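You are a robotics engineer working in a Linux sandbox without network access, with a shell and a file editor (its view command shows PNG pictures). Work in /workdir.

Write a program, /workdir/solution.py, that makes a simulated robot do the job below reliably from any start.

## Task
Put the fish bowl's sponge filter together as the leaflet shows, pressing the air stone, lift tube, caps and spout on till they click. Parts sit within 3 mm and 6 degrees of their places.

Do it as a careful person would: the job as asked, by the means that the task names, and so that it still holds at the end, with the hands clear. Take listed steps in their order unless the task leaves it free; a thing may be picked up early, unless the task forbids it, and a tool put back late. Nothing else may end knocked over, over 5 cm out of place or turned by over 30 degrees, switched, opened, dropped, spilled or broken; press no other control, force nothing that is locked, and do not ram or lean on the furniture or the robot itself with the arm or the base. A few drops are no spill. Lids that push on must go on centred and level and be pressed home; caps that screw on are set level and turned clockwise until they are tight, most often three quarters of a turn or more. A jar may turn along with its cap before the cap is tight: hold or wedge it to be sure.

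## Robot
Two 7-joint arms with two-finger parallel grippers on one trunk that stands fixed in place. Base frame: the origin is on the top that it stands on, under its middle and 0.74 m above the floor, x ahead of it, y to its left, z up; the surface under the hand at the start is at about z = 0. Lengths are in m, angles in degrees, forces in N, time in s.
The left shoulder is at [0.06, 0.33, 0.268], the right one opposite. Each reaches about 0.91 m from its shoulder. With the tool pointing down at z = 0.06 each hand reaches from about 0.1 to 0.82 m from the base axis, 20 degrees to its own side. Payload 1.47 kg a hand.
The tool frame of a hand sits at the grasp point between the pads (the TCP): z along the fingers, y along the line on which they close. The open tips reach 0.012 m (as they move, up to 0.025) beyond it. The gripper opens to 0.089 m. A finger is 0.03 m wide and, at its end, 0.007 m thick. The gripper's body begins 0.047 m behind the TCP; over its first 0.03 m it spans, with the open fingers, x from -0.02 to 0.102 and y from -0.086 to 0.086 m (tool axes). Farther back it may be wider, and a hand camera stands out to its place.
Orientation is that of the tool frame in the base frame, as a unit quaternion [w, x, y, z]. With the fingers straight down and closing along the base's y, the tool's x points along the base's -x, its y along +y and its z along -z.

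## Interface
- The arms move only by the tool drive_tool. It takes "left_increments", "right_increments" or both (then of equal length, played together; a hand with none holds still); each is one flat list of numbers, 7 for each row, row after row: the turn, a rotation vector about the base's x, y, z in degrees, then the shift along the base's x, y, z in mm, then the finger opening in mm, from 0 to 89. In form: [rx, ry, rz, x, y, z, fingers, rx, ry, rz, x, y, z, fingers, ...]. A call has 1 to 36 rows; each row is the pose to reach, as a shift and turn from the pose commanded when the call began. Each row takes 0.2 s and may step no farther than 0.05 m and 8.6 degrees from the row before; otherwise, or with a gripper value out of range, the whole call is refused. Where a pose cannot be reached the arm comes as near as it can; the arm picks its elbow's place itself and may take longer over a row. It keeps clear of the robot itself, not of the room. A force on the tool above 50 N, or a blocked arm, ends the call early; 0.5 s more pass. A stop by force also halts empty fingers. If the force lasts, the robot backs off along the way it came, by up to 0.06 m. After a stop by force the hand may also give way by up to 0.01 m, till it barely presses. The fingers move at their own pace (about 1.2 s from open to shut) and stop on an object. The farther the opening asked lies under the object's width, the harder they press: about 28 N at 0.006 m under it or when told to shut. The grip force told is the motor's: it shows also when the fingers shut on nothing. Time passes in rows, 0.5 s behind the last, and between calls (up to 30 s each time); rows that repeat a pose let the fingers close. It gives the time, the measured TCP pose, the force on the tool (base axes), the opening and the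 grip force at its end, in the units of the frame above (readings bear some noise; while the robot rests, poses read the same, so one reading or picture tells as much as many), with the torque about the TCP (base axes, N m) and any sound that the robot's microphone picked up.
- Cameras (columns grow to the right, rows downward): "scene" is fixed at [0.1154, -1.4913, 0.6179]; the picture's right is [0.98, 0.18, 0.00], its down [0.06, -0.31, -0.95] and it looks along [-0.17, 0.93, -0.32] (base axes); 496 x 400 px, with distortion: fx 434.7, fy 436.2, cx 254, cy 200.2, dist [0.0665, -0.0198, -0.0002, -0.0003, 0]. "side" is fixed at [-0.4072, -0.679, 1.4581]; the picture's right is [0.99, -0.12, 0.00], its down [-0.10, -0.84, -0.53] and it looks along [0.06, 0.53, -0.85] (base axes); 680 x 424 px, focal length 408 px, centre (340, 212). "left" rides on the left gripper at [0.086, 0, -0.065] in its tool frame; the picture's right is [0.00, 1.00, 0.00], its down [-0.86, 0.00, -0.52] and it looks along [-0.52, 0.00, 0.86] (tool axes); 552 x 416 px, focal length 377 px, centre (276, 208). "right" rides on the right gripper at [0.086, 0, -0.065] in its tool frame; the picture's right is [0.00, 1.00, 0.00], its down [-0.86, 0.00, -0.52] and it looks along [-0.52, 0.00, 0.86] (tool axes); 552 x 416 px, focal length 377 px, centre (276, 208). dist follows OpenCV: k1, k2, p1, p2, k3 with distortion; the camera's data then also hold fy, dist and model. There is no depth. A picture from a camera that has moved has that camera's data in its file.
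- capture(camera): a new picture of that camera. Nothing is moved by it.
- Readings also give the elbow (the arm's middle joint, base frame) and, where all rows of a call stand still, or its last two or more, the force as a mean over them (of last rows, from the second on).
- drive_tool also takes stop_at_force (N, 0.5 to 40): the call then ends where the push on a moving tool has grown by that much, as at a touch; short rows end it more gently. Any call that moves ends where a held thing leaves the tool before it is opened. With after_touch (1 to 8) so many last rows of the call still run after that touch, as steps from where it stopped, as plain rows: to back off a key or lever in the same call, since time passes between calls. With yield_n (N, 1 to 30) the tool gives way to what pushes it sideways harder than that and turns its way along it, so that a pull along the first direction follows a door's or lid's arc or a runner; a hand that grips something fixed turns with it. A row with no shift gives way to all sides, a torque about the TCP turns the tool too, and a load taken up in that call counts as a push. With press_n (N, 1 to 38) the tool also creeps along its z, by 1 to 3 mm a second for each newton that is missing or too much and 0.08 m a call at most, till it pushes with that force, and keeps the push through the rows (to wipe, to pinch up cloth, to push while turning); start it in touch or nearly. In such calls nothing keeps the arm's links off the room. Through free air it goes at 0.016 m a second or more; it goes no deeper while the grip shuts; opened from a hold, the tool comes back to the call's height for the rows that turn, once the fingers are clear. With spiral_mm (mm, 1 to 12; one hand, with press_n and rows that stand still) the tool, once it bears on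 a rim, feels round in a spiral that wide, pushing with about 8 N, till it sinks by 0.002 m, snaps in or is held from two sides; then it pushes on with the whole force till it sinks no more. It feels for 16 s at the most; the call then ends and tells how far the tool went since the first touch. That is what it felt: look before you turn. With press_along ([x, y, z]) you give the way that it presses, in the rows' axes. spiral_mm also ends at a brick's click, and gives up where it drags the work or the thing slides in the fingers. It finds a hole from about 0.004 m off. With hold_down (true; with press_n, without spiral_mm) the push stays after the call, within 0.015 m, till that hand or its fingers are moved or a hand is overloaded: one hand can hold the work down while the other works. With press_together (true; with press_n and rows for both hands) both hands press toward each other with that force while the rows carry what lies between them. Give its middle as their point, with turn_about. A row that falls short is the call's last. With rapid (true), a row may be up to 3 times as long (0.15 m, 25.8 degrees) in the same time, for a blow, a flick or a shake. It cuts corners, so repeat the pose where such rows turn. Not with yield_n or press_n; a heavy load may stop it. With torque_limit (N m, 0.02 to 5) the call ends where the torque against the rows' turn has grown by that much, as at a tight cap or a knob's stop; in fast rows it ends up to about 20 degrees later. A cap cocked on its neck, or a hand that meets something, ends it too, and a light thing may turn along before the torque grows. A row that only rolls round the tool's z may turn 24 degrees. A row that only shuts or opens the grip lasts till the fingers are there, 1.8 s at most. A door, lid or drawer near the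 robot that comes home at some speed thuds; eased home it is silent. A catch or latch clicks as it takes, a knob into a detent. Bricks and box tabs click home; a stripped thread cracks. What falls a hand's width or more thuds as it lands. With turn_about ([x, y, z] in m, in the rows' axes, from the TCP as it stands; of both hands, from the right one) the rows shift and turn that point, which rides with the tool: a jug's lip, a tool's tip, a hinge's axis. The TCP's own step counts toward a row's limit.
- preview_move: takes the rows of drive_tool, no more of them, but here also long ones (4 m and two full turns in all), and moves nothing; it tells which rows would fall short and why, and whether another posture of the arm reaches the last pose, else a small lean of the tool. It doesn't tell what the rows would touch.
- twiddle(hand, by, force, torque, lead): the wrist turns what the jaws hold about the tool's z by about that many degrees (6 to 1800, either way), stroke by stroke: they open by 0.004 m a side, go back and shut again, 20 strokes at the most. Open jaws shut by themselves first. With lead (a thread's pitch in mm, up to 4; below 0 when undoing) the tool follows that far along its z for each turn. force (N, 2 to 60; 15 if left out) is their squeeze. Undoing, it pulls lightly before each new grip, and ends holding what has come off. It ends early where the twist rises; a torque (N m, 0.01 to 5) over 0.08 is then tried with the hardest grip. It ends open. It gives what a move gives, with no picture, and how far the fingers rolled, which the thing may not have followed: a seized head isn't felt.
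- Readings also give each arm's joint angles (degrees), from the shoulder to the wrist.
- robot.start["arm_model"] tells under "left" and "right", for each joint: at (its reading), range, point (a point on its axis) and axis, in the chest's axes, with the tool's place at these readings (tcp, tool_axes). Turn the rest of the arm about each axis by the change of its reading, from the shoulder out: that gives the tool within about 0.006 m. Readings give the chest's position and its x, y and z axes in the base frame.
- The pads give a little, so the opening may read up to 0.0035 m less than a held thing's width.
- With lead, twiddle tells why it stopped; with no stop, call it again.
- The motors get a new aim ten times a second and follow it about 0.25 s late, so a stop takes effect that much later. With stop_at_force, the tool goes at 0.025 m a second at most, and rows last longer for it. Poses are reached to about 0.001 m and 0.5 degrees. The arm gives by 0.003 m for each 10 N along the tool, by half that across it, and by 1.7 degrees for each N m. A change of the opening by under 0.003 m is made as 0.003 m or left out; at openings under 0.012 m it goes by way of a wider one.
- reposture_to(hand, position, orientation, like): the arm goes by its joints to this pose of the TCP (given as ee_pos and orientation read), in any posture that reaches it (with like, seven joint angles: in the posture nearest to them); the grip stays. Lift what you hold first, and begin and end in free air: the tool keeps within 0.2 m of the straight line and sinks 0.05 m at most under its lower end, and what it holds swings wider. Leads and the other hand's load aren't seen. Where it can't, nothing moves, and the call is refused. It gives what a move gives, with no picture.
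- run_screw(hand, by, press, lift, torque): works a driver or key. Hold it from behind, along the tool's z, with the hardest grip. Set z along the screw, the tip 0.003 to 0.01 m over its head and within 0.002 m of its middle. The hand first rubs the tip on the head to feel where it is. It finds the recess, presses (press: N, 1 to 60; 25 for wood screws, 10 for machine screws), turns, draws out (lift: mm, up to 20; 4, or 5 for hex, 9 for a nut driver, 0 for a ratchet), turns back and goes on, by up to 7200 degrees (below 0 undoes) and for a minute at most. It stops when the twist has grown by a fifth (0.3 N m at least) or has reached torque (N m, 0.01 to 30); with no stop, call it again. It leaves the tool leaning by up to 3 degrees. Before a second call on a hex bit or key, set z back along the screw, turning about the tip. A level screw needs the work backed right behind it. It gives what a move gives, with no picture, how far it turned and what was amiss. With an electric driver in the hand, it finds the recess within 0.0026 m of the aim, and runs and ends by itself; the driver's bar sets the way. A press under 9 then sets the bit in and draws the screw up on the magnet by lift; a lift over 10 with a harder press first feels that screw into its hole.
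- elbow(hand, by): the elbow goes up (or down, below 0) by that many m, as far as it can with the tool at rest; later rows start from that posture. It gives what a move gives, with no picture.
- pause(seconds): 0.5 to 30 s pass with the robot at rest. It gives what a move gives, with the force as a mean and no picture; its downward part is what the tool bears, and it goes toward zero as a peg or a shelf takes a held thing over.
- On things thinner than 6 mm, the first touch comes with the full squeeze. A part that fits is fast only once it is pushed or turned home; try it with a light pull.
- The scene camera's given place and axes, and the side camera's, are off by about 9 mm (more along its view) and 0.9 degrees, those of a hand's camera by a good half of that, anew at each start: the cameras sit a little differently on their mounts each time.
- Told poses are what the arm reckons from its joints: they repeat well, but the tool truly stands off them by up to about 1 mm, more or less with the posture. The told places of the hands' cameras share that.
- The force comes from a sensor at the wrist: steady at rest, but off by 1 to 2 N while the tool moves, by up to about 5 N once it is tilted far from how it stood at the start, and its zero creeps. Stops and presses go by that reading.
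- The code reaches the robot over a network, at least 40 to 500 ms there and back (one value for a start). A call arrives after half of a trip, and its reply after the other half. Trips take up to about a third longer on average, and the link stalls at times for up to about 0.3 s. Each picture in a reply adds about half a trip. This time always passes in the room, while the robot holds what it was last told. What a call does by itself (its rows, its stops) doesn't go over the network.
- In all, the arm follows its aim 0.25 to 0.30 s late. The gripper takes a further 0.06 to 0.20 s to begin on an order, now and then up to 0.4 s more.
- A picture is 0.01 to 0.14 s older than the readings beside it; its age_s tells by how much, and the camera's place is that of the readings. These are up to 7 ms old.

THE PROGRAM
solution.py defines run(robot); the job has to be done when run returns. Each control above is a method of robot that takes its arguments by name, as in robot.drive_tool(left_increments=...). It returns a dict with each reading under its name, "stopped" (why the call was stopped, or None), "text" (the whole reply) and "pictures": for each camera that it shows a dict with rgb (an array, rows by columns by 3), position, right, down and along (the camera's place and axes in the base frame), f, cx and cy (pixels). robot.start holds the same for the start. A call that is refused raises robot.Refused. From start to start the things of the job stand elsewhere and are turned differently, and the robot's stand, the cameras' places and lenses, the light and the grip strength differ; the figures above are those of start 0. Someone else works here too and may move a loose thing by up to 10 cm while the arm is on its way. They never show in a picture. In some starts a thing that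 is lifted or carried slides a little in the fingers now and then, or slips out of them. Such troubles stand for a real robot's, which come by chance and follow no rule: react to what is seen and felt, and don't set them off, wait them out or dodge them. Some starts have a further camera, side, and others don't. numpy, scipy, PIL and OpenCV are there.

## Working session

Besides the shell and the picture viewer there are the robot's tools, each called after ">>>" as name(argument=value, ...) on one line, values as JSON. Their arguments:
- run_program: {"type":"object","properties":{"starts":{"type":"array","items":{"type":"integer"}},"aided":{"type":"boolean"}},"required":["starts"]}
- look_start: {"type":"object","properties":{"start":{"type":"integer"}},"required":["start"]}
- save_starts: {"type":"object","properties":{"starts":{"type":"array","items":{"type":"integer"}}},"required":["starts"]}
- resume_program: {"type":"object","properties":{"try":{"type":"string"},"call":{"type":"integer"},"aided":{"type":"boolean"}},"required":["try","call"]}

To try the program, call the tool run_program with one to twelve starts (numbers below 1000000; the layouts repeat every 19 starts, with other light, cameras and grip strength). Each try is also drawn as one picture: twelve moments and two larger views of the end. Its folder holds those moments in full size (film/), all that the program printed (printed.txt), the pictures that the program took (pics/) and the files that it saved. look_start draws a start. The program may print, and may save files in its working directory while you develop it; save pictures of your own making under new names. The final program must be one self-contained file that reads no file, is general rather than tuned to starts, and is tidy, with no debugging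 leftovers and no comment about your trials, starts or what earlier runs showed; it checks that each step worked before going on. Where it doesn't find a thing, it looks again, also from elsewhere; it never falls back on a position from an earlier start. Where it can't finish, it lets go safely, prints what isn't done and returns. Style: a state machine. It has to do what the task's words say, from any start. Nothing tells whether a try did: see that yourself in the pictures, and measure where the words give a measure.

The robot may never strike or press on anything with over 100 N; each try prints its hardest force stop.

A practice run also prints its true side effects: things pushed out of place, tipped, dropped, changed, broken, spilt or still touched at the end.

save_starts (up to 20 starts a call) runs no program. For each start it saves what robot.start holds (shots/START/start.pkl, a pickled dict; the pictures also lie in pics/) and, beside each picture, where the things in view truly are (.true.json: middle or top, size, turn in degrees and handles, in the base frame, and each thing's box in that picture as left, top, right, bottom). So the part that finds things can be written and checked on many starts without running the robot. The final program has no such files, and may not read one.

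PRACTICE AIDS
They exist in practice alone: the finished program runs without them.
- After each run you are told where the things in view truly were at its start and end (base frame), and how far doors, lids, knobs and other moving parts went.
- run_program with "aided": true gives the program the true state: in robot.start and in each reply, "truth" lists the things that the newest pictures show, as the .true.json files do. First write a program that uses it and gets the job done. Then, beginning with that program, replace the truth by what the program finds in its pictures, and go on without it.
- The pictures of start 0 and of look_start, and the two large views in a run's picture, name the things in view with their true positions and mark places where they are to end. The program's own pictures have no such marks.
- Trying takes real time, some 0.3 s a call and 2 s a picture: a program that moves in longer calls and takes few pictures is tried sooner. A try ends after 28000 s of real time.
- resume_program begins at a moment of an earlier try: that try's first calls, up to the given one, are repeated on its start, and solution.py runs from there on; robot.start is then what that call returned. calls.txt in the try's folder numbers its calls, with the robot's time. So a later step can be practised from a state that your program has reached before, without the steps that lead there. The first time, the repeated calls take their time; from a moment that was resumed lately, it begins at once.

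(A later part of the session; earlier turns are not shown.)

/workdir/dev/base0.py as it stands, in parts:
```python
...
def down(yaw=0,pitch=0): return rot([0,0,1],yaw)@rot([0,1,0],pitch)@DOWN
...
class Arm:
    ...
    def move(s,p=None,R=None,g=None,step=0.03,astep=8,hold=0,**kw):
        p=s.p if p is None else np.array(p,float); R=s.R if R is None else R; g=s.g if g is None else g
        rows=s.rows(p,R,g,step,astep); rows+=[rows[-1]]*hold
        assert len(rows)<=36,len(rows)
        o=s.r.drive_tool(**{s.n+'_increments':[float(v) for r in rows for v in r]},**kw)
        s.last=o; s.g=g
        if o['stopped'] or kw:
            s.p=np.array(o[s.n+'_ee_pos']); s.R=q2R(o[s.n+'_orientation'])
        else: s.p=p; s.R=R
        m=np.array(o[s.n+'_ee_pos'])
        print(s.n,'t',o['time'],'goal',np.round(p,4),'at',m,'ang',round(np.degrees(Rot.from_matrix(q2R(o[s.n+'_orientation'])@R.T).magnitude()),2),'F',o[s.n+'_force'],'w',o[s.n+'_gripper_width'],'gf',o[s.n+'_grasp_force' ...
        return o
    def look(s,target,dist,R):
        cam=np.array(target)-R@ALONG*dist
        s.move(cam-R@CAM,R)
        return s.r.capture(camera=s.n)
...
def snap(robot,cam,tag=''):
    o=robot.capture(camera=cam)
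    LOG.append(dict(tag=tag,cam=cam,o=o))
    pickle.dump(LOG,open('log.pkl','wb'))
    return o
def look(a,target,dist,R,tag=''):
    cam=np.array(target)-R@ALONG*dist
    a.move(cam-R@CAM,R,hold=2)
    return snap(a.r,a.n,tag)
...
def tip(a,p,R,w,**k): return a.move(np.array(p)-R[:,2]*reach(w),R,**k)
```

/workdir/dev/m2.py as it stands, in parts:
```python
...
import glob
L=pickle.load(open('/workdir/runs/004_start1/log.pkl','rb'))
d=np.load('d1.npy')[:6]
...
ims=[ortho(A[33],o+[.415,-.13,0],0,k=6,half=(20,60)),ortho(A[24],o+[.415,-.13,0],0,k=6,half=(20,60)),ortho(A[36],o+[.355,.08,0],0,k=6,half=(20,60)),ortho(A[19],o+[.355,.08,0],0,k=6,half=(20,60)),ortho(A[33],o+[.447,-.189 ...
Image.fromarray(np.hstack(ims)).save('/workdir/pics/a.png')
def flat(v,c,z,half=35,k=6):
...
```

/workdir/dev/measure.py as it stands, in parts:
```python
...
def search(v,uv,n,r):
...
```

>>> run_program(starts=[1], aided=true)

```text
start 1: the program ran to its end; ended at 52 s after 31 calls; force stops 0; side effects: sf stone is still touched; picture: runs/005_start1/film.png
truly, at the start (base frame, m): strainer tube middle [0.415, 0.08, 0.055], turned -90.0 degrees; coarse filter sponge middle [0.342, 0.195, 0.025], turned 54.0 degrees; fine filter sponge middle [0.447, -0.189, 0.025], turned -9.0 degrees; strainer tube middle [0.355, 0.08, 0.055], turned -90.0 degrees; coarse filter sponge middle [0.264, 0.207, 0.025], turned -128.0 degrees; fine filter sponge middle [0.239, -0.265, 0.021], turned 76.0 degrees; lift tube middle [0.415, -0.13, 0.058], turned -90.0 degrees; filter spout middle [0.278, 0.1, 0.023], turned 58.0 degrees; strainer cap middle [0.267, -0.049, 0.016], turned -71.0 degrees; strainer cap middle [0.311, 0.047, 0.016], turned 78.0 degrees; candle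 cup middle [0.44, 0.295, 0.026], turned -90.0 degrees; candle cup middle [0.36, 0.295, 0.026], turned -90.0 degrees; candle cup middle [0.28, 0.295, 0.026], turned -90.0 degrees; filter foot middle [0.386, -0.025, 0.028], turned -90.0 degrees; drip dish middle [0.45, 0.37, 0.016], turned -90.0 degrees; drip dish middle [0.365, 0.37, 0.016], turned -90.0 degrees
truly, at the end (base frame, m): strainer tube middle [0.415, 0.08, 0.055], turned -90.0 degrees; coarse filter sponge middle [0.342, 0.195, 0.025], turned 54.0 degrees; fine filter sponge middle [0.447, -0.189, 0.025], turned -9.0 degrees; strainer tube middle [0.355, 0.08, 0.055], turned -90.0 degrees; coarse filter sponge middle [0.264, 0.207, 0.025], turned -128.0 degrees; fine filter sponge middle [0.239, -0.265, 0.021], turned 76.0 degrees; air stone middle [0.377, -0.024, 0.062], turned -165.0 degrees; lift tube middle [0.415, -0.13, 0.058], turned -90.0 degrees; filter spout middle [0.278, 0.1, 0.023], turned 58.0 degrees; strainer cap middle [0.267, -0.049, 0.016], turned -71.0 degrees; strainer cap middle [0.311, 0.047, 0.016], turned 78.0 degrees; filter foot middle [0.386, -0.025, 0.028], turned -90.0 degrees; beige work board middle [0.36, -0.025, 0.014], turned -90.0 degrees; filter leaflet middle [0.598, 0.008, 0.133], turned -89.0 degrees; drip dish middle [0.28, 0.37, 0.016], turned -90.0 degrees; candle cup middle [0.36, 0.295, 0.026], turned -90.0 degrees
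0.14 F [-0.5, -0.2, 0.5] w 0.01 gf 28.0 q [4.0, 1.1, 39.6, 154.3, -1.9, 24.8, 135.3] stop stopped in row 4 (right hand): the force on the tool changed by as much as was asked; the commanded pose now lies on the row's line, as far along as the tool got []
    TEXT ["stopped in row 4 (right hand): the force on the tool changed by as much as was asked; the commanded pose now lies on the row's line, as far along as the tool got"]
right t 25.8 goal [ 0.3099 -0.0896  0.035 ] at [ 0.3099 -0.0896  0.035 ] ang 0.0 F [-0.2, -0.2, 0.2] w 0.0185 gf 0.1 q [4.0, 1.1, 39.6, 154.3, -1.9, 24.8, 135.2] stop None []
right t 28.1 goal [ 0.31   -0.09    0.1838] at [ 0.31   -0.0902  0.1848] ang 0.3 F [-0.2, -0.2, 0.2] w 0.0185 gf 0.1 q [9.0, -25.3, 32.9, 145.0, 15.9, 57.5, 120.5] stop None []
right t 33.5 goal [ 0.31   -0.09    0.1838] at [ 0.3099 -0.0906  0.1839] ang 0.49 F [-0.3, -0.2, -0.1] w 0.0185 gf 0.2 q [38.4, -21.3, 5.3, 145.6, 2.0, 55.4, -48.1] stop None []
right t 35.7 goal [ 0.31   -0.1177  0.1365] at [ 0.3094 -0.1177  0.1366] ang 0.41 F [0.7, -1.4, -0.5] w 0.0185 gf 0.0 q [66.8, -38.4, -55.4, 169.9, 52.4, 28.1, -122.2] stop None []
right t 37.2 goal [ 0.31   -0.1177  0.0665] at [ 0.3104 -0.1183  0.0665] ang 0.43 F [0.4, -1.7, -0.2] w 0.0185 gf 0.1 q [96.6, -37.6, -86.9, 165.7, 67.1, 18.5, -147.4] stop None []
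right t 39.7 goal [ 0.31   -0.1177  0.0365] at [ 0.3104 -0.1183  0.0369] ang 0.34 F [0.6, -1.3, -0.4] w 0.0185 gf 0.2 q [107.0, -43.6, -98.9, 163.0, 70.7, 12.8, -156.7] stop None []
right t 41.5 goal [ 0.3104 -0.1183  0.0369] at [ 0.3103 -0.1184  0.0369] ang 0.16 F [0.5, -1.4, -0.4] w 0.01 gf 27.9 q [107.0, -43.5, -98.8, 163.1, 70.7, 12.8, -156.7] stop None []
right t 43.6 goal [ 0.31   -0.1177  0.1565] at [ 0.309  -0.1177  0.1561] ang 0.2 F [0.6, -1.3, -0.7] w 0.01 gf 28.1 q [60.0, -39.6, -48.5, 169.5, 49.2, 32.6, -116.3] stop None []
hole in tool [-1.97259240e-03  6.37884217e-18  3.64513327e-02] [-5.73576436e-01 -2.22044605e-16 -8.19152044e-01]
right t 46.7 goal [ 0.3 -0.1  0.2] at [ 0.2995 -0.0999  0.1998] ang 0.47 F [-0.4, 0.1, -0.2] w 0.01 gf 28.2 q [49.6, -25.3, -5.2, 146.0, -2.9, 59.4, -88.7] stop None []
right t 49.5 goal [ 0.3558 -0.0236  0.1557] at [ 0.3556 -0.0232  0.1553] ang 0.16 F [-0.1, -0.5, 0.8] w 0.01 gf 28.0 q [44.4, -11.1, 9.9, 148.6, -54.5, 32.5, -81.0] stop None []
right t 51.3 goal [ 0.3558 -0.0236  0.0817] at [ 0.3548 -0.0231  0.0817] ang 0.12 F [0.0, -0.5, 0.9] w 0.01 gf 27.6 q [41.5, 1.7, 11.2, 147.3, -75.1, 28.5, -60.0] stop None []
```

```bash
cd /workdir; cat > dev/showlog.py <<'E'
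import pickle,sys,cv2,numpy as np
from PIL import Image
# showlog.py run cols x0 y0 x1 y1 scale [idx...]
L=pickle.load(open(sys.argv[1]+'/log.pkl','rb')); cols=int(sys.argv[2]); x0,y0,x1,y1=map(int,sys.argv[3:7]); k=float(sys.argv[7])
idx=list(map(int,sys.argv[8:])) or range(len(L))
out=[]
for i in idx:
    l=L[i]; im=l['o']['pictures'][l['cam']]['rgb'][y0:y1,x0:x1]; im=cv2.resize(im,None,fx=k,fy=k,interpolation=cv2.INTER_CUBIC)
    im=(255*(im/255.)**0.8).astype(np.uint8)
    cv2.putText(im,f"{i} {l['tag']}",(3,14),0,.5,(255,255,0)); out.append(im)
while len(out)%cols: out.append(out[0]*0)
Image.fromarray(np.vstack([np.hstack(out[i:i+cols]) for i in range(0,len(out),cols)])).save('/workdir/pics/a.png')
E
python3 dev/showlog.py runs/005_start1 4 176 120 376 330 1.8; head -9 runs/005_start1/printed.txt | cut -c1-170; tail -3 runs/005_start1/calls.txt
```

```text
left t 2.1 goal [0.3  0.36 0.33] at [0.2998 0.3609 0.3307] ang 0.26 F [-0.1, 0.3, 0.1] w 0.0888 gf 0.0 q [52.1, -61.7, -31.3, 135.9, -27.7, 100.4, -149.5] stop None []
right t 6.0 goal [0.2279 0.0281 0.1848] at [0.2278 0.0278 0.1841] ang 0.28 F [-0.1, 0.1, 0.0] w 0.0152 gf 0.1 q [42.3, -11.8, 21.8, 136.1, 5.3, 55.2, -1.6] stop None []
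right t 7.8 goal [0.2279 0.0281 0.0548] at [0.2276 0.0288 0.0549] ang 0.34 F [-0.1, 0.0, 0.1] w 0.0152 gf 0.0 q [41.4, 5.5, 23.1, 143.9, -4.0, 31.3, 6.1] stop None []
right t 10.3 goal [0.2279 0.0281 0.0263] at [0.228  0.0281 0.0265] ang 0.27 F [-0.1, 0.0, 0.2] w 0.0152 gf 0.0 q [42.1, 10.5, 21.6, 144.3, -8.7, 26.3, 9.4] stop None []
right t 12.2 goal [0.228  0.0281 0.0265] at [0.2279 0.0281 0.0264] ang 0.0 F [-0.1, 0.1, 0.1] w 0.01 gf 28.1 q [42.1, 10.5, 21.6, 144.4, -8.7, 26.2, 9.5] stop None []
right t 14.0 goal [0.2279 0.0281 0.0848] at [0.2271 0.0276 0.0843] ang 0.29 F [-0.3, 0.0, -0.1] w 0.01 gf 27.8 q [40.6, 0.2, 24.4, 143.4, -0.1, 36.5, 2.7] stop None []
right t 16.1 goal [0.23   0.     0.1848] at [ 0.2294 -0.0005  0.1853] ang 0.26 F [-0.1, 0.0, -0.2] w 0.01 gf 27.8 q [40.5, -17.3, 21.3, 140.9, 7.5, 55.5, -5.7] stop None 
right t 20.8 goal [ 0.31   -0.09    0.1938] at [ 0.3101 -0.09    0.1934] ang 0.44 F [-0.2, 0.0, 0.1] w 0.01 gf 27.8 q [10.2, -25.3, 31.2, 143.8, 15.1, 59.2, 120.7] stop N
right t 22.6 goal [ 0.31   -0.09    0.0488] at [ 0.31   -0.0902  0.0485] ang 0.14 F [-0.2, -0.2, 0.0] w 0.01 gf 27.8 q [4.5, -2.5, 39.9, 154.2, 3.2, 27.7, 131.5] stop Non
29 49.5 s drive_tool
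30 51.3 s drive_tool
31 51.6 s capture
```

View /workdir/pics/a.png

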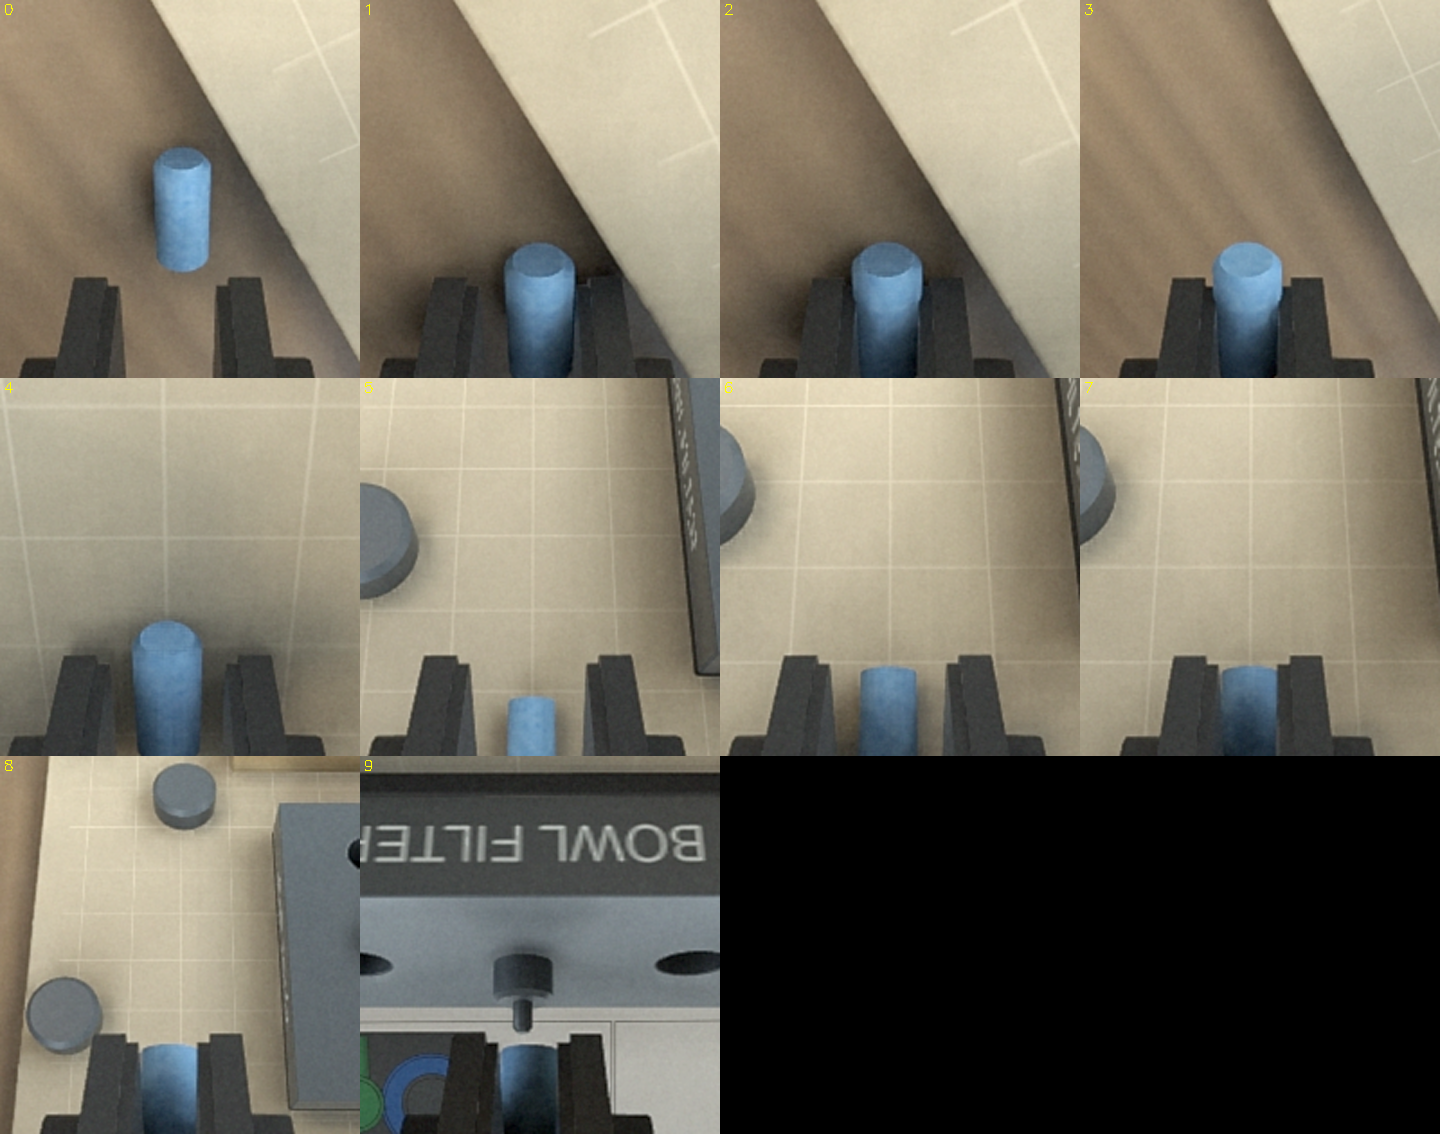

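```bash
cd /workdir; cat dev/base0.py - > solution.py <<'E'
def run(robot):
    A=Arm(robot,'right'); A.g=0
    A.move(A.p+[0,0,-.012],step=.002,stop_at_force=2); snap(robot,'right')
    A.move(hold=3,press_n=15,spiral_mm=4,press_along=[0,0,-1]); o=snap(robot,'right')
    print([t for t in o['truth'] if 'stone' in t['name'] or 'foot' in t['name']])
    A.move(g=20); snap(robot,'right')
    A.move(A.p+[0,0,.04]); o=snap(robot,'right')
    print([t for t in o['truth'] if 'stone' in t['name'] or 'foot' in t['name']])
E
```

```text
(no output)
```

>>> resume_program(try="runs/005_start1", call=31, aided=true)

```text
start 1: the program ran to its end; ended at 66 s after 8 calls; force stops 0; side effects: none; picture: runs/006_start1/film.png
truly, at the start (base frame, m): strainer tube middle [0.415, 0.08, 0.055], turned -90.0 degrees; coarse filter sponge middle [0.342, 0.195, 0.025], turned 54.0 degrees; fine filter sponge middle [0.447, -0.189, 0.025], turned -9.0 degrees; strainer tube middle [0.355, 0.08, 0.055], turned -90.0 degrees; coarse filter sponge middle [0.264, 0.207, 0.025], turned -128.0 degrees; fine filter sponge middle [0.239, -0.265, 0.021], turned 76.0 degrees; lift tube middle [0.415, -0.13, 0.058], turned -90.0 degrees; filter spout middle [0.278, 0.1, 0.023], turned 58.0 degrees; strainer cap middle [0.267, -0.049, 0.016], turned -71.0 degrees; strainer cap middle [0.311, 0.047, 0.016], turned 78.0 degrees; candle cup middle [0.44, 0.295, 0.026], turned -90.0 degrees; candle cup middle [0.36, 0.295, 0.026], turned -90.0 degrees; candle cup middle [0.28, 0.295, 0.026], turned -90.0 degrees; filter foot middle [0.386, -0.025, 0.028], turned -90.0 degrees; drip dish middle [0.45, 0.37, 0.016], turned -90.0 degrees; drip dish middle [0.365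, 0.37, 0.016], turned -90.0 degrees
truly, at the end (base frame, m): strainer tube middle [0.415, 0.08, 0.055], turned -90.0 degrees; coarse filter sponge middle [0.342, 0.195, 0.025], turned 54.0 degrees; fine filter sponge middle [0.447, -0.189, 0.025], turned -9.0 degrees; strainer tube middle [0.355, 0.08, 0.055], turned -90.0 degrees; coarse filter sponge middle [0.264, 0.207, 0.025], turned -128.0 degrees; fine filter sponge middle [0.239, -0.265, 0.021], turned 76.0 degrees; air stone middle [0.38, -0.025, 0.052], turned -166.0 degrees; lift tube middle [0.415, -0.13, 0.058], turned -90.0 degrees; filter spout middle [0.278, 0.1, 0.023], turned 58.0 degrees; strainer cap middle [0.267, -0.049, 0.016], turned -71.0 degrees; strainer cap middle [0.311, 0.047, 0.016], turned 78.0 degrees; filter foot middle [0.386, -0.025, 0.028], turned -90.0 degrees; beige work board middle [0.36, -0.025, 0.014], turned -90.0 degrees; filter leaflet middle [0.598, 0.008, 0.133], turned -89.0 degrees; drip dish middle [0.28, 0.37, 0.016], turned -90.0 degrees; candle cup middle [0.36, 0.295, 0.026], turned -90.0 degrees
right t 53.5 goal [ 0.3548 -0.0233  0.0697] at [ 0.3555 -0.0235  0.077 ] ang 0.0 F [-0.1, -0.3, 1.5] w 0.01 gf 27.4 q [41.3, 2.6, 11.1, 147.1, -76.5, 28.4, -58.7] stop stopped in row 5 (right hand): the force on the tool changed by as much as was asked; the commanded pose now lies on the row's line, as far along as the tool got []
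    TEXT ["stopped in row 5 (right hand): the force on the tool changed by as much as was asked; the commanded pose now lies on the row's line, as far along as the tool got"]
right t 61.7 goal [ 0.3555 -0.0235  0.077 ] at [ 0.3585 -0.0244  0.0684] ang 2.07 F [0.3, -0.4, 2.1] w 0.01 gf 27.7 q [41.7, 4.8, 11.5, 146.4, -81.5, 30.5, -52.8] stop stopped in row 4 (right hand): it sank and bears again, or is held from two sides; the commanded pose is now the measured one []
    TEXT ['the right tool went since the first touch: [0.0027, -0.0014, -0.0075]', 'heard: snap', 'stopped in row 4 (right hand): it sank and bears again, or is held from two sides; the commanded pose is now the measured one']
[{'name': 'air stone', 'centre': [0.38, -0.025, 0.052], 'size': [0.01, 0.01, 0.022], 'yaw': -166.0, 'tilt': 0, 'foot_top_z': [0.041, 0.064]}, {'name': 'filter foot', 'centre': [0.386, -0.025, 0.028], 'size': [0.114, 0.076, 0.038], 'yaw': -90.0, 'tilt': 0, 'foot_top_z': [0.009, 0.047]}]
right t 63.6 goal [ 0.3585 -0.0244  0.0684] at [ 0.3586 -0.0244  0.0685] ang 0.57 F [0.2, -0.5, 0.6] w 0.02 gf 0.0 q [41.6, 4.8, 11.5, 146.3, -80.6, 30.2, -53.8] stop None []
right t 65.3 goal [ 0.3585 -0.0244  0.1084] at [ 0.3578 -0.0242  0.1083] ang 0.4 F [0.1, -0.3, 0.5] w 0.02 gf 0.1 q [41.5, -2.9, 12.1, 148.1, -69.6, 30.6, -65.2] stop None []
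[{'name': 'air stone', 'centre': [0.38, -0.025, 0.052], 'size': [0.01, 0.01, 0.022], 'yaw': -166.0, 'tilt': 0, 'foot_top_z': [0.041, 0.064]}, {'name': 'filter foot', 'centre': [0.386, -0.025, 0.028], 'size': [0.114, 0.076, 0.038], 'yaw': -90.0, 'tilt': 0, 'foot_top_z': [0.009, 0.047]}]
```

```bash
cd /workdir; cat >> dev/base0.py <<'E'
def tr(o,*names):
    print('    TRUTH',[(t['name'],t['centre'],t['yaw'],t['tilt'],t['foot_top_z']) for t in o['truth'] if any(n in t['name'] for n in names)])
E
cat dev/base0.py - > solution.py <<'E'
def run(robot):
    A=Arm(robot,'right'); A.g=20
    Z=np.array([0,0,1.]); F=np.array([.380,-.025,0])
    A.move(A.p+[0,0,.08]); A.move([.36,-.1,.2],down(-90))
    R=down(-90)
    def pick(c,z,w,g,R=R,gc=0):
        c=np.array([c[0],c[1],0])
        tip(A,c+Z*.17,R,w,g=g); tip(A,c+Z*(z+.03),R,w)
        tip(A,c+Z*z,R,w,step=.008,stop_at_force=6); A.move(g=gc); snap(robot,'right','pick')
        tip(A,c+Z*(z+.03),R,w,step=.005)
    # lift tube, tips 30 under its top: bottom is 68 under the tips
    pick([.415,-.13],.077,.0185,30)
    tip(A,[.415,-.13,.15],R,.0185)
    tip(A,F+Z*(.068+.072),R,.0185,hold=1); snap(robot,'right','lift')
    tip(A,F+Z*(.068+.030),R,.0185,step=.004,stop_at_force=3); tr(snap(robot,'right','lift'),'lift','foot')
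    A.move(hold=3,press_n=25,spiral_mm=3); tr(snap(robot,'right','lift'),'lift','foot')
    A.move(g=30); A.move(A.p+Z*.07)
    for src,dy in (([.355,.08],.034),([.415,.08],-.034)):
        pick(src,.075,.014,26)
        tip(A,[src[0],src[1],.215],R,.014)
        T=F+[0,dy,0]
        tip(A,T+Z*.215,R,.014)
        tip(A,T+Z*(.066+.043),R,.014,hold=1); snap(robot,'right','str')
        tip(A,T+Z*(.066+.012),R,.014,step=.004,stop_at_force=3); tr(snap(robot,'right','str'),'r tube','foot')
        A.move(hold=3,press_n=10,spiral_mm=3); tr(snap(robot,'right','str'),'r tube','foot')
        A.move(g=26); A.move(A.p+Z*.08)
    for src,dy,zs in (([.342,.195],.034,.035),([.264,.207],-.034,.035),([.447,-.189],.034,.066)):
        pick(src,.026,.045,58,gc=40)
        tip(A,[src[0],src[1],.165],R,.045)
        T=F+[0,dy,0]
        tip(A,T+Z*.165,R,.045)
        tip(A,T+Z*(.017+.115),R,.045,hold=1); snap(robot,'right','sp')
        tip(A,T+Z*(.017+.09),R,.045,step=.004,stop_at_force=4)
        tip(A,T+Z*(.017+zs-.003),R,.045,step=.004,stop_at_force=4); tr(snap(robot,'right','sp'),'sponge','foot')
        A.move(g=56); A.move(A.p+Z*.12); tr(snap(robot,'right','sp'),'sponge','foot')
    pick([.267,-.049],.012,.027,38)
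    tip(A,[.267,-.049,.15],R,.027); T=F+[0,.034,0]
    tip(A,T+Z*.15,R,.027)
    tip(A,T+Z*.118,R,.027,hold=1); snap(robot,'right','cap')
    tip(A,T+Z*.09,R,.027,step=.003,stop_at_force=3); tr(snap(robot,'right','cap'),'cap')
    A.move(hold=3,press_n=25,spiral_mm=3); tr(snap(robot,'right','cap'),'cap')
    A.move(g=38); A.move(A.p+Z*.06)
    R=down(-32-180)
    A.move([.3,.05,.2],R)
    pick([.2708,.1045],.018,.026,38,R=R)
    A.move([.3,.05,.2]); R=down(0); A.move(R=R)
    tip(A,F+Z*.15,R,.026,hold=1); snap(robot,'right','spout')
    tip(A,F+Z*.12,R,.026,step=.003,stop_at_force=3); tr(snap(robot,'right','spout'),'spout')
    A.move(hold=3,press_n=25,spiral_mm=3); tr(snap(robot,'right','spout'),'spout')
    A.move(g=38); A.move(A.p+Z*.06)
    tr(look(A,F+Z*.08,.25,down(0,-25)),'filter','tube','cap','stone')
E
```

```text
(no output)
```

>>> resume_program(try="runs/006_start1", call=39, aided=true)

```text
start 1: the program ran to its end; ended at 329 s after 132 calls; force stops 0; side effects: none; picture: runs/007_start1/film.png
truly, at the start (base frame, m): strainer tube middle [0.415, 0.08, 0.055], turned -90.0 degrees; coarse filter sponge middle [0.342, 0.195, 0.025], turned 54.0 degrees; fine filter sponge middle [0.447, -0.189, 0.025], turned -9.0 degrees; strainer tube middle [0.355, 0.08, 0.055], turned -90.0 degrees; coarse filter sponge middle [0.264, 0.207, 0.025], turned -128.0 degrees; fine filter sponge middle [0.239, -0.265, 0.021], turned 76.0 degrees; lift tube middle [0.415, -0.13, 0.058], turned -90.0 degrees; filter spout middle [0.278, 0.1, 0.023], turned 58.0 degrees; strainer cap middle [0.267, -0.049, 0.016], turned -71.0 degrees; strainer cap middle [0.311, 0.047, 0.016], turned 78.0 degrees; candle cup middle [0.44, 0.295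, 0.026], turned -90.0 degrees; candle cup middle [0.36, 0.295, 0.026], turned -90.0 degrees; candle cup middle [0.28, 0.295, 0.026], turned -90.0 degrees; filter foot middle [0.386, -0.025, 0.028], turned -90.0 degrees; drip dish middle [0.45, 0.37, 0.016], turned -90.0 degrees; drip dish middle [0.365, 0.37, 0.016], turned -90.0 degrees
truly, at the end (base frame, m): strainer tube middle [0.38, -0.059, 0.061], turned -81.0 degrees; coarse filter sponge middle [0.379, 0.008, 0.051], turned 50.0 degrees; fine filter sponge middle [0.379, 0.008, 0.082], turned -10.0 degrees; strainer tube middle [0.38, 0.008, 0.061], turned -93.0 degrees; coarse filter sponge middle [0.38, -0.059, 0.051], turned -136.0 degrees; fine filter sponge middle [0.239, -0.265, 0.021], turned 76.0 degrees; lift tube middle [0.379, -0.025, 0.083], turned -74.0 degrees; filter spout middle [0.372, -0.028, 0.14], turned -71.0 degrees; strainer cap middle [0.38, 0.008, 0.105], turned -74.0 degrees; strainer cap middle [0.311, 0.047, 0.016], turned 78.0 degrees; filter foot middle [0.386, -0.025, 0.028], turned -90.0 degrees; beige work board middle [0.36, -0.025, 0.014], turned -90.0 degrees; filter leaflet middle [0.598, 0.008, 0.133], turned -89.0 degrees; cream candle middle [0.27, 0.448, 0.059], turned -90.0 degrees; green candle middle [0.27, 0.493, 0.059], turned -90.0 degrees; candle cup middle [0.28, 0.295, 0.026], turned -90.0 degrees
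, 80.9, 161.8] stop None []
right t 305.0 goal [ 0.38   -0.025   0.1448] at [ 0.3806 -0.0247  0.1578] ang 19.92 F [-0.3, 0.0, 0.7] w 0.026 gf 27.6 q [-54.9, -58.1, 81.1, 124.4, 58.7, 78.9, 161.4] stop stopped in row 8 (right hand): the force on the tool changed by as much as was asked; the commanded pose now lies on the row's line, as far along as the tool got []
    TEXT ["stopped in row 8 (right hand): the force on the tool changed by as much as was asked; the commanded pose now lies on the row's line, as far along as the tool got"]
    TRUTH [('filter spout', [0.372, -0.028, 0.14], -70.0, 0, [0.126, 0.154])]
right t 322.9 goal [ 0.3806 -0.0247  0.1578] at [ 0.3833 -0.0247  0.1568] ang 0.93 F [-1.2, 0.0, 7.8] w 0.026 gf 28.0 q [-55.2, -56.9, 81.7, 124.2, 58.1, 77.8, 162.5] stop None []
    TEXT ['the right tool went since the first touch: [0.0021, -0.0004, -0.0002]']
    TRUTH [('filter spout', [0.375, -0.028, 0.139], -71.0, 0, [0.125, 0.153])]
right t 325.6 goal [ 0.3833 -0.0247  0.1568] at [ 0.3831 -0.0246  0.1578] ang 0.11 F [-0.2, 0.1, -0.1] w 0.0376 gf 0.1 q [-55.2, -56.9, 81.6, 124.1, 57.9, 78.0, 162.6] stop None []
right t 326.8 goal [ 0.3833 -0.0247  0.2168] at [ 0.3831 -0.025   0.2131] ang 0.47 F [-0.1, 0.1, 0.0] w 0.0376 gf 0.1 q [-54.0, -54.4, 75.2, 119.7, 52.4, 83.6, 164.2] stop None []
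right t 328.1 goal [ 0.2777 -0.025   0.1966] at [ 0.3352 -0.0255  0.2031] ang 17.8 F [0.0, 0.2, 0.2] w 0.0376 gf 0.0 q [-35.7, -65.5, 68.4, 134.4, 57.9, 76.0, 174.8] stop None []
    TEXT ["right hand out of reach, approached as far as the arm can: row 2 (row 2: the arm would meet the robot's body; short by 0.006 m and 2.0 degrees)"]
    TRUTH [('strainer tube', [0.38, -0.059, 0.061], -81.0, 0, [0.015, 0.106]), ('coarse filter sponge', [0.379, 0.008, 0.051], 50.0, 0, [0.035, 0.066]), ('fine filter sponge', [0.379, 0.008, 0.082], -10.0, 0, [0.066, 0.097]), ('strainer tube', [0.38, 0.008, 0.061], -93.0, 0, [0.015, 0.106]), ('coarse filter sponge', [0.38, -0.059, 0.051], -136.0, 0, [0.035, 0.066]), ('fine filter sponge', [0.239, -0.265, 0.021], 76.0, 20, [-0.002, 0.045]), ('lift tube', [0.379, -0.025, 0.083], -74.0, 0, [0.034, 0.132]), ('filter spout', [0.372, -0.028, 0.14], -71.0, 0, [0.126, 0.154]), ('strainer cap', [0.38, 0.008, 0.105], -74.0, 0, [0.098, 0.111]), ('strainer cap', [0.311, 0.047, 0.016], 78.0, 0, [0.009, 0.022]), ('filter foot', [0.386, -0.025, 0.028], -90.0, 0, [0.009, 0.047]), ('filter leaflet', [0.598, 0.008, 0.133], -89.0, 0, [0.0, 0.265])]
```

```bash
cd /workdir; cat > dev/short.py <<'E'
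import sys,re
for l in open(sys.argv[1]):
    l=l.rstrip()
    l=re.sub(r'stopped in row (\d+) \(\w+ hand\): the force on the tool changed.*?tool got',r'TOUCH',l)
    l=re.sub(r'stopped in row (\d+) \(\w+ hand\): it sank.*?measured one',r'SANK',l)
    if l.strip() in('TEXT ["TOUCH"]',): continue
    if 'stop None' in l and len(sys.argv)>2 and not re.search(r'ang (\d\d|[1-9])\.',l): continue
    l=re.sub(r'goal \[.*?\] ','',l).replace('right t','').replace(' []','')
    print(l[:330])
E
python3 dev/short.py runs/007_start1/printed.txt x | head -70;  python3 dev/showlog.py runs/007_start1 7 176 20 376 400 1.2 0 1 3 4 5 7 12 13 14 15 21 22 23 24 25 26 27 28 29 30 31
```

```text
 86.6 at [ 0.38   -0.0251  0.1272] ang 0.26 F [-0.2, 0.1, 0.4] w 0.0189 gf 28.2 q [38.8, 2.7, 4.9, 131.8, -0.5, 45.3, -46.0] stop TOUCH
    TRUTH [('lift tube', [0.38, -0.025, 0.083], -90.0, 0, [0.034, 0.132]), ('filter foot', [0.386, -0.025, 0.028], -90.0, 0, [0.009, 0.047])]
 104.5 at [ 0.3815 -0.0276  0.1251] ang 1.09 F [-2.6, 1.5, 7.4] w 0.0185 gf 27.5 q [37.3, 2.6, 5.9, 132.4, 0.0, 44.4, -46.0] stop None
    TEXT ['the ool went since the first touch: [0.0009, -0.0032, -0.0013]']
    TRUTH [('lift tube', [0.381, -0.026, 0.082], -82.0, 1, [0.033, 0.132]), ('filter foot', [0.387, -0.025, 0.027], -90.0, 0, [0.008, 0.046])]
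 108.0 at [ 0.3811 -0.0299  0.1904] ang 1.04 F [-0.3, -0.2, 0.1] w 0.0296 gf 0.1 q [36.9, -3.4, 6.2, 127.2, 0.1, 56.0, -46.7] stop None
 109.6 at [0.3553 0.0787 0.191 ] ang 1.04 F [-0.2, 0.0, 0.4] w 0.0256 gf 0.0 q [42.7, 9.1, 12.2, 112.3, -2.6, 59.3, -34.6] stop None
 124.9 at [0.3797 0.0092 0.1197] ang 0.23 F [-0.2, -0.2, 0.6] w 0.014 gf 27.7 q [36.2, 7.9, 10.6, 126.6, -1.9, 45.7, -42.2] stop TOUCH
    TRUTH [('strainer tube', [0.415, 0.08, 0.054], -90.0, 0, [0.009, 0.1]), ('strainer tube', [0.38, 0.012, 0.078], -91.0, 0, [0.033, 0.124]), ('filter foot', [0.387, -0.025, 0.028], -90.0, 0, [0.009, 0.047])]
 133.3 at [0.3786 0.0065 0.1012] ang 0.67 F [-0.5, -0.3, 2.2] w 0.014 gf 28.4 q [36.0, 9.3, 10.8, 128.6, -3.0, 42.0, -41.3] stop SANK
    TEXT ['the ool went since the first touch: [-0.0018, -0.0031, -0.0176]', 'SANK']
    TRUTH [('strainer tube', [0.415, 0.08, 0.054], -90.0, 0, [0.009, 0.1]), ('strainer tube', [0.379, 0.009, 0.06], -91.0, 0, [0.015, 0.106]), ('filter foot', [0.385, -0.025, 0.028], -89.0, 0, [0.009, 0.047])]
 154.3 at [ 0.3802 -0.0591  0.1054] ang 0.16 F [-0.1, 0.0, 0.1] w 0.014 gf 27.9 q [29.6, 1.5, 10.6, 137.5, -0.5, 41.1, -49.5] stop TOUCH
    TRUTH [('strainer tube', [0.38, -0.06, 0.061], -90.0, 0, [0.015, 0.106]), ('strainer tube', [0.379, 0.009, 0.06], -91.0, 0, [0.015, 0.106]), ('filter foot', [0.386, -0.025, 0.028], -89.0, 0, [0.009, 0.047])]
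 172.2 at [ 0.3777 -0.0585  0.1042] ang 1.5 F [5.2, -4.5, 9.0] w 0.014 gf 28.5 q [29.3, 1.0, 11.5, 138.5, -1.7, 39.8, -49.1] stop None
    TEXT ['the ool went since the first touch: [-0.0033, -0.0003, -0.0003]']
    TRUTH [('strainer tube', [0.378, -0.059, 0.06], -84.0, 2, [0.014, 0.106]), ('strainer tube', [0.379, 0.008, 0.06], -92.0, 0, [0.014, 0.105]), ('filter foot', [0.385, -0.026, 0.027], -90.0, 0, [0.008, 0.046])]
 175.9 at [ 0.372  -0.0579  0.1783] ang 1.0 F [-0.1, 0.0, 0.1] w 0.0256 gf 0.0 q [29.2, -7.4, 11.7, 133.6, 1.8, 53.3, -50.9] stop None
 178.5 at [0.3362 0.1962 0.1871] ang 1.46 F [0.0, -0.1, -0.3] w 0.0576 gf 0.1 q [45.5, 27.7, 20.7, 88.3, -9.2, 66.4, -21.4] stop None
 180.2 at [0.3372 0.1965 0.0732] ang 1.46 F [-0.1, -0.1, 0.0] w 0.0576 gf 0.0 q [46.2, 35.8, 18.9, 95.3, -12.6, 51.5, -19.5] stop None
 182.2 at [0.3363 0.196  0.0431] ang 1.38 F [-0.2, -0.1, -0.1] w 0.0576 gf 0.1 q [46.7, 38.6, 18.1, 96.2, -13.7, 47.9, -18.8] stop None
    TRUTH [('coarse filter sponge', [0.38, 0.008, 0.054], 53.0, 1, [0.038, 0.07]), ('fine filter sponge', [0.447, -0.189, 0.025], -9.0, 0, [0.009, 0.04]), ('coarse filter sponge', [0.264, 0.207, 0.025], -128.0, 0, [0.009, 0.04]), ('fine filter sponge', [0.239, -0.265, 0.021], 76.0, 20, [-0.002, 0.045]), ('filter foot', [0.385, -
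    TRUTH [('coarse filter sponge', [0.379, 0.008, 0.051], 52.0, 0, [0.035, 0.066]), ('fine filter sponge', [0.447, -0.189, 0.025], -9.0, 0, [0.009, 0.04]), ('coarse filter sponge', [0.264, 0.207, 0.025], -128.0, 0, [0.009, 0.04]), ('fine filter sponge', [0.239, -0.265, 0.021], 76.0, 20, [-0.002, 0.045]), ('filter foot', [0.385,
 225.9 at [ 0.3802 -0.0595  0.0862] ang 0.23 F [0.0, 0.0, 0.9] w 0.0439 gf 12.2 q [26.8, 4.1, 13.3, 138.3, -1.5, 37.8, -48.9] stop TOUCH
    TRUTH [('coarse filter sponge', [0.379, 0.008, 0.05], 52.0, 0, [0.035, 0.066]), ('fine filter sponge', [0.447, -0.189, 0.024], -9.0, 0, [0.009, 0.04]), ('coarse filter sponge', [0.38, -0.059, 0.065], -133.0, 3, [0.048, 0.082]), ('fine filter sponge', [0.239, -0.265, 0.021], 76.0, 20, [-0.002, 0.045]), ('filter foot', [0.385,
    TRUTH [('coarse filter sponge', [0.379, 0.008, 0.051], 52.0, 0, [0.035, 0.066]), ('fine filter sponge', [0.447, -0.189, 0.025], -9.0, 0, [0.009, 0.04]), ('coarse filter sponge', [0.38, -0.059, 0.051], -136.0, 0, [0.035, 0.066]), ('fine filter sponge', [0.239, -0.265, 0.021], 76.0, 20, [-0.002, 0.045]), ('filter foot', [0.385
 238.4 at [ 0.4471 -0.1887  0.0526] ang 0.41 F [-0.1, 0.1, -0.2] w 0.0408 gf 1.9 q [17.6, 7.6, 2.3, 141.1, -0.4, 31.2, -69.4] stop stopped in row 1 (right hand): the held thing left the tool; the commanded pose is now the measured one
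    TEXT ['stopped in row 1 (right hand): the held thing left the tool; the commanded pose is now the measured one']
    TRUTH [('coarse filter sponge', [0.379, 0.008, 0.051], 52.0, 2, [0.034, 0.067]), ('fine filter sponge', [0.38, 0.009, 0.082], -12.0, 2, [0.065, 0.098]), ('coarse filter sponge', [0.38, -0.059, 0.051], -136.0, 0, [0.035, 0.066]), ('fine filter sponge', [0.239, -0.265, 0.021], 76.0, 20, [-0.002, 0.045]), ('filter foot', [0.385
    TRUTH [('coarse filter sponge', [0.379, 0.008, 0.051], 52.0, 0, [0.035, 0.066]), ('fine filter sponge', [0.38, 0.009, 0.082], -13.0, 0, [0.066, 0.097]), ('coarse filter sponge', [0.38, -0.059, 0.051], -136.0, 0, [0.035, 0.066]), ('fine filter sponge', [0.239, -0.265, 0.021], 76.0, 20, [-0.002, 0.045]), ('filter foot', [0.385
 271.6 at [0.3802 0.0092 0.1321] ang 0.16 F [-0.4, -0.1, 0.6] w 0.0264 gf 27.6 q [27.9, 6.9, 19.1, 126.0, -3.1, 47.5, -41.0] stop TOUCH
    TRUTH [('strainer cap', [0.38, 0.01, 0.111], -72.0, 1, [0.104, 0.118]), ('strainer cap', [0.311, 0.047, 0.015], 78.0, 0, [0.009, 0.022])]
 275.5 at [0.382  0.013  0.1252] ang 0.62 F [-1.7, -0.8, 3.5] w 0.0264 gf 28.4 q [27.8, 8.2, 19.2, 125.8, -3.1, 46.2, -41.2] stop SANK
    TEXT ['the ool went since the first touch: [0.0009, 0.0031, -0.0064]', 'heard: snap', 'SANK']
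    TRUTH [('strainer cap', [0.382, 0.014, 0.105], -72.0, 4, [0.097, 0.113]), ('strainer cap', [0.311, 0.047, 0.015], 78.0, 0, [0.009, 0.022])]
 300.3 at [0.3004 0.05   0.2004] ang 19.81 F [-0.2, 0.2, -0.4] w 0.026 gf 27.4 q [-42.9, -61.1, 75.5, 119.1, 58.1, 87.3, 175.2] stop None
    TEXT ["right hand out of reach, approached as far as the arm can: row 17 (row 17: the arm would meet the robot's body; short by 0.0 m and 4.0 degrees)"]
 302.1 at [ 0.3807 -0.0249  0.175 ] ang 19.92 F [-0.3, 0.2, -0.3] w 0.026 gf 27.5 q [-54.5, -57.6, 78.8, 123.2, 57.1, 80.9, 161.8] stop None
 305.0 at [ 0.3806 -0.0247  0.1578] ang 19.92 F [-0.3, 0.0, 0.7] w 0.026 gf 27.6 q [-54.9, -58.1, 81.1, 124.4, 58.7, 78.9, 161.4] stop TOUCH
    TRUTH [('filter spout', [0.372, -0.028, 0.14], -70.0, 0, [0.126, 0.154])]
    TEXT ['the ool went since the first touch: [0.0021, -0.0004, -0.0002]']
    TRUTH [('filter spout', [0.375, -0.028, 0.139], -71.0, 0, [0.125, 0.153])]
 328.1 at [ 0.3352 -0.0255  0.2031] ang 17.8 F [0.0, 0.2, 0.2] w 0.0376 gf 0.0 q [-35.7, -65.5, 68.4, 134.4, 57.9, 76.0, 174.8] stop None
    TEXT ["right hand out of reach, approached as far as the arm can: row 2 (row 2: the arm would meet the robot's body; short by 0.006 m and 2.0 degrees)"]
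    TRUTH [('strainer tube', [0.38, -0.059, 0.061], -81.0, 0, [0.015, 0.106]), ('coarse filter sponge', [0.379, 0.008, 0.051], 50.0, 0, [0.035, 0.066]), ('fine filter sponge', [0.379, 0.008, 0.082], -10.0, 0, [0.066, 0.097]), ('strainer tube', [0.38, 0.008, 0.061], -93.0, 0, [0.015, 0.106]), ('coarse filter sponge', [0.38, -0.05
```

View /workdir/pics/a.png

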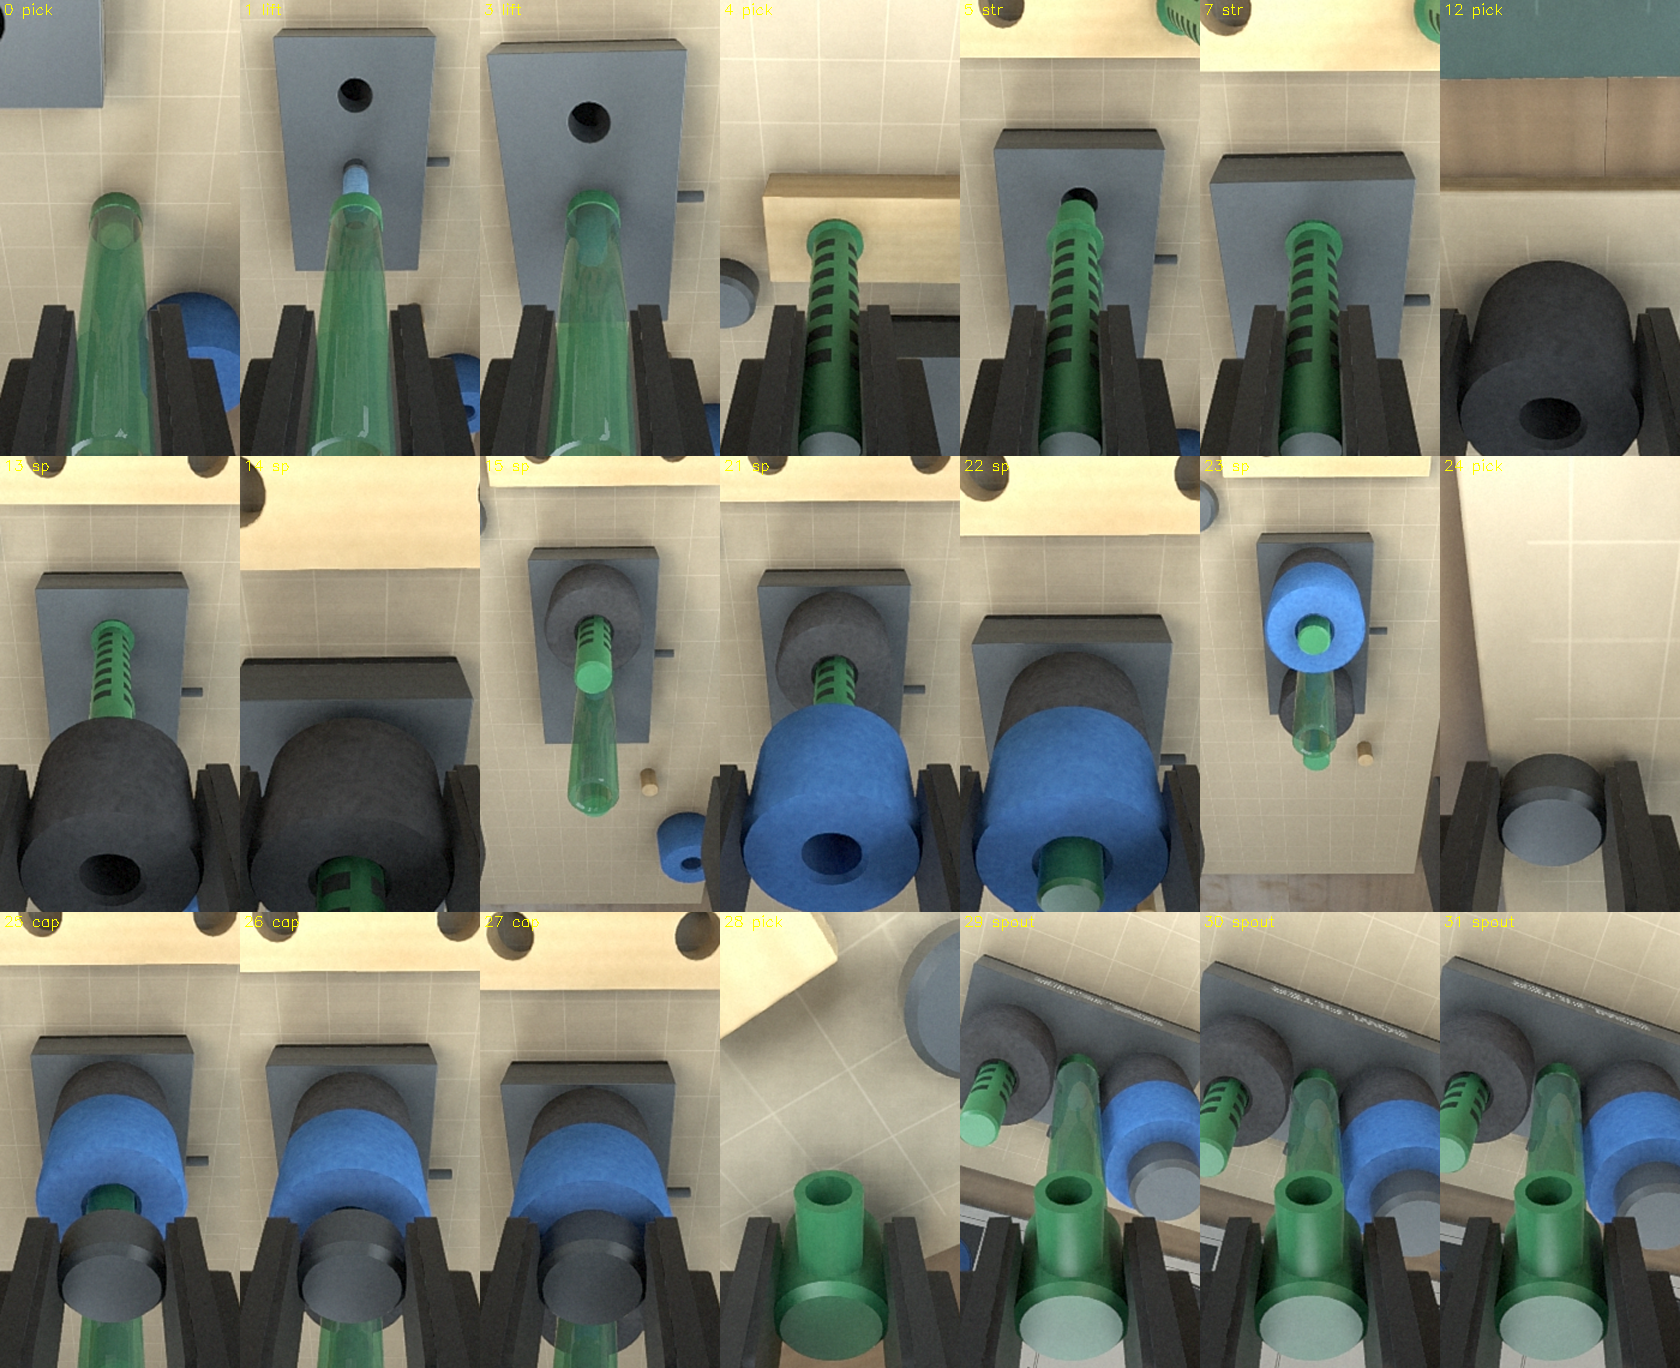

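```bash
cd /workdir; grep -nE " (86\.6|8[67]\.[0-9]|305\.[0-9]|271\.[0-9]|272\.[0-9]) s" runs/007_start1/calls.txt; cat dev/base0.py - > solution.py <<'E'
def run(robot):
    A=Arm(robot,'right'); A.g=0
    for n in (8,12,16,20,25,30,35):
        o=A.move(hold=4,press_n=n); print({k:v for k,v in o.items() if not k.startswith(('left','right','chest','text','truth'))})
        if 'snap' in o['text']: break
    tr(snap(robot,'right'),'lift','foot')
    A.move(A.p+[0,0,.010],step=.002,hold=3); tr(snap(robot,'right'),'lift','foot')
    o=robot.pause(seconds=1); print(o['right_force'],o['right_torque'])
E
```

```text
51:51 86.6 s drive_tool
52:52 86.9 s capture
147:147 271.6 s drive_tool
148:148 272.0 s capture
164:164 305.0 s drive_tool
165:165 305.3 s capture
```

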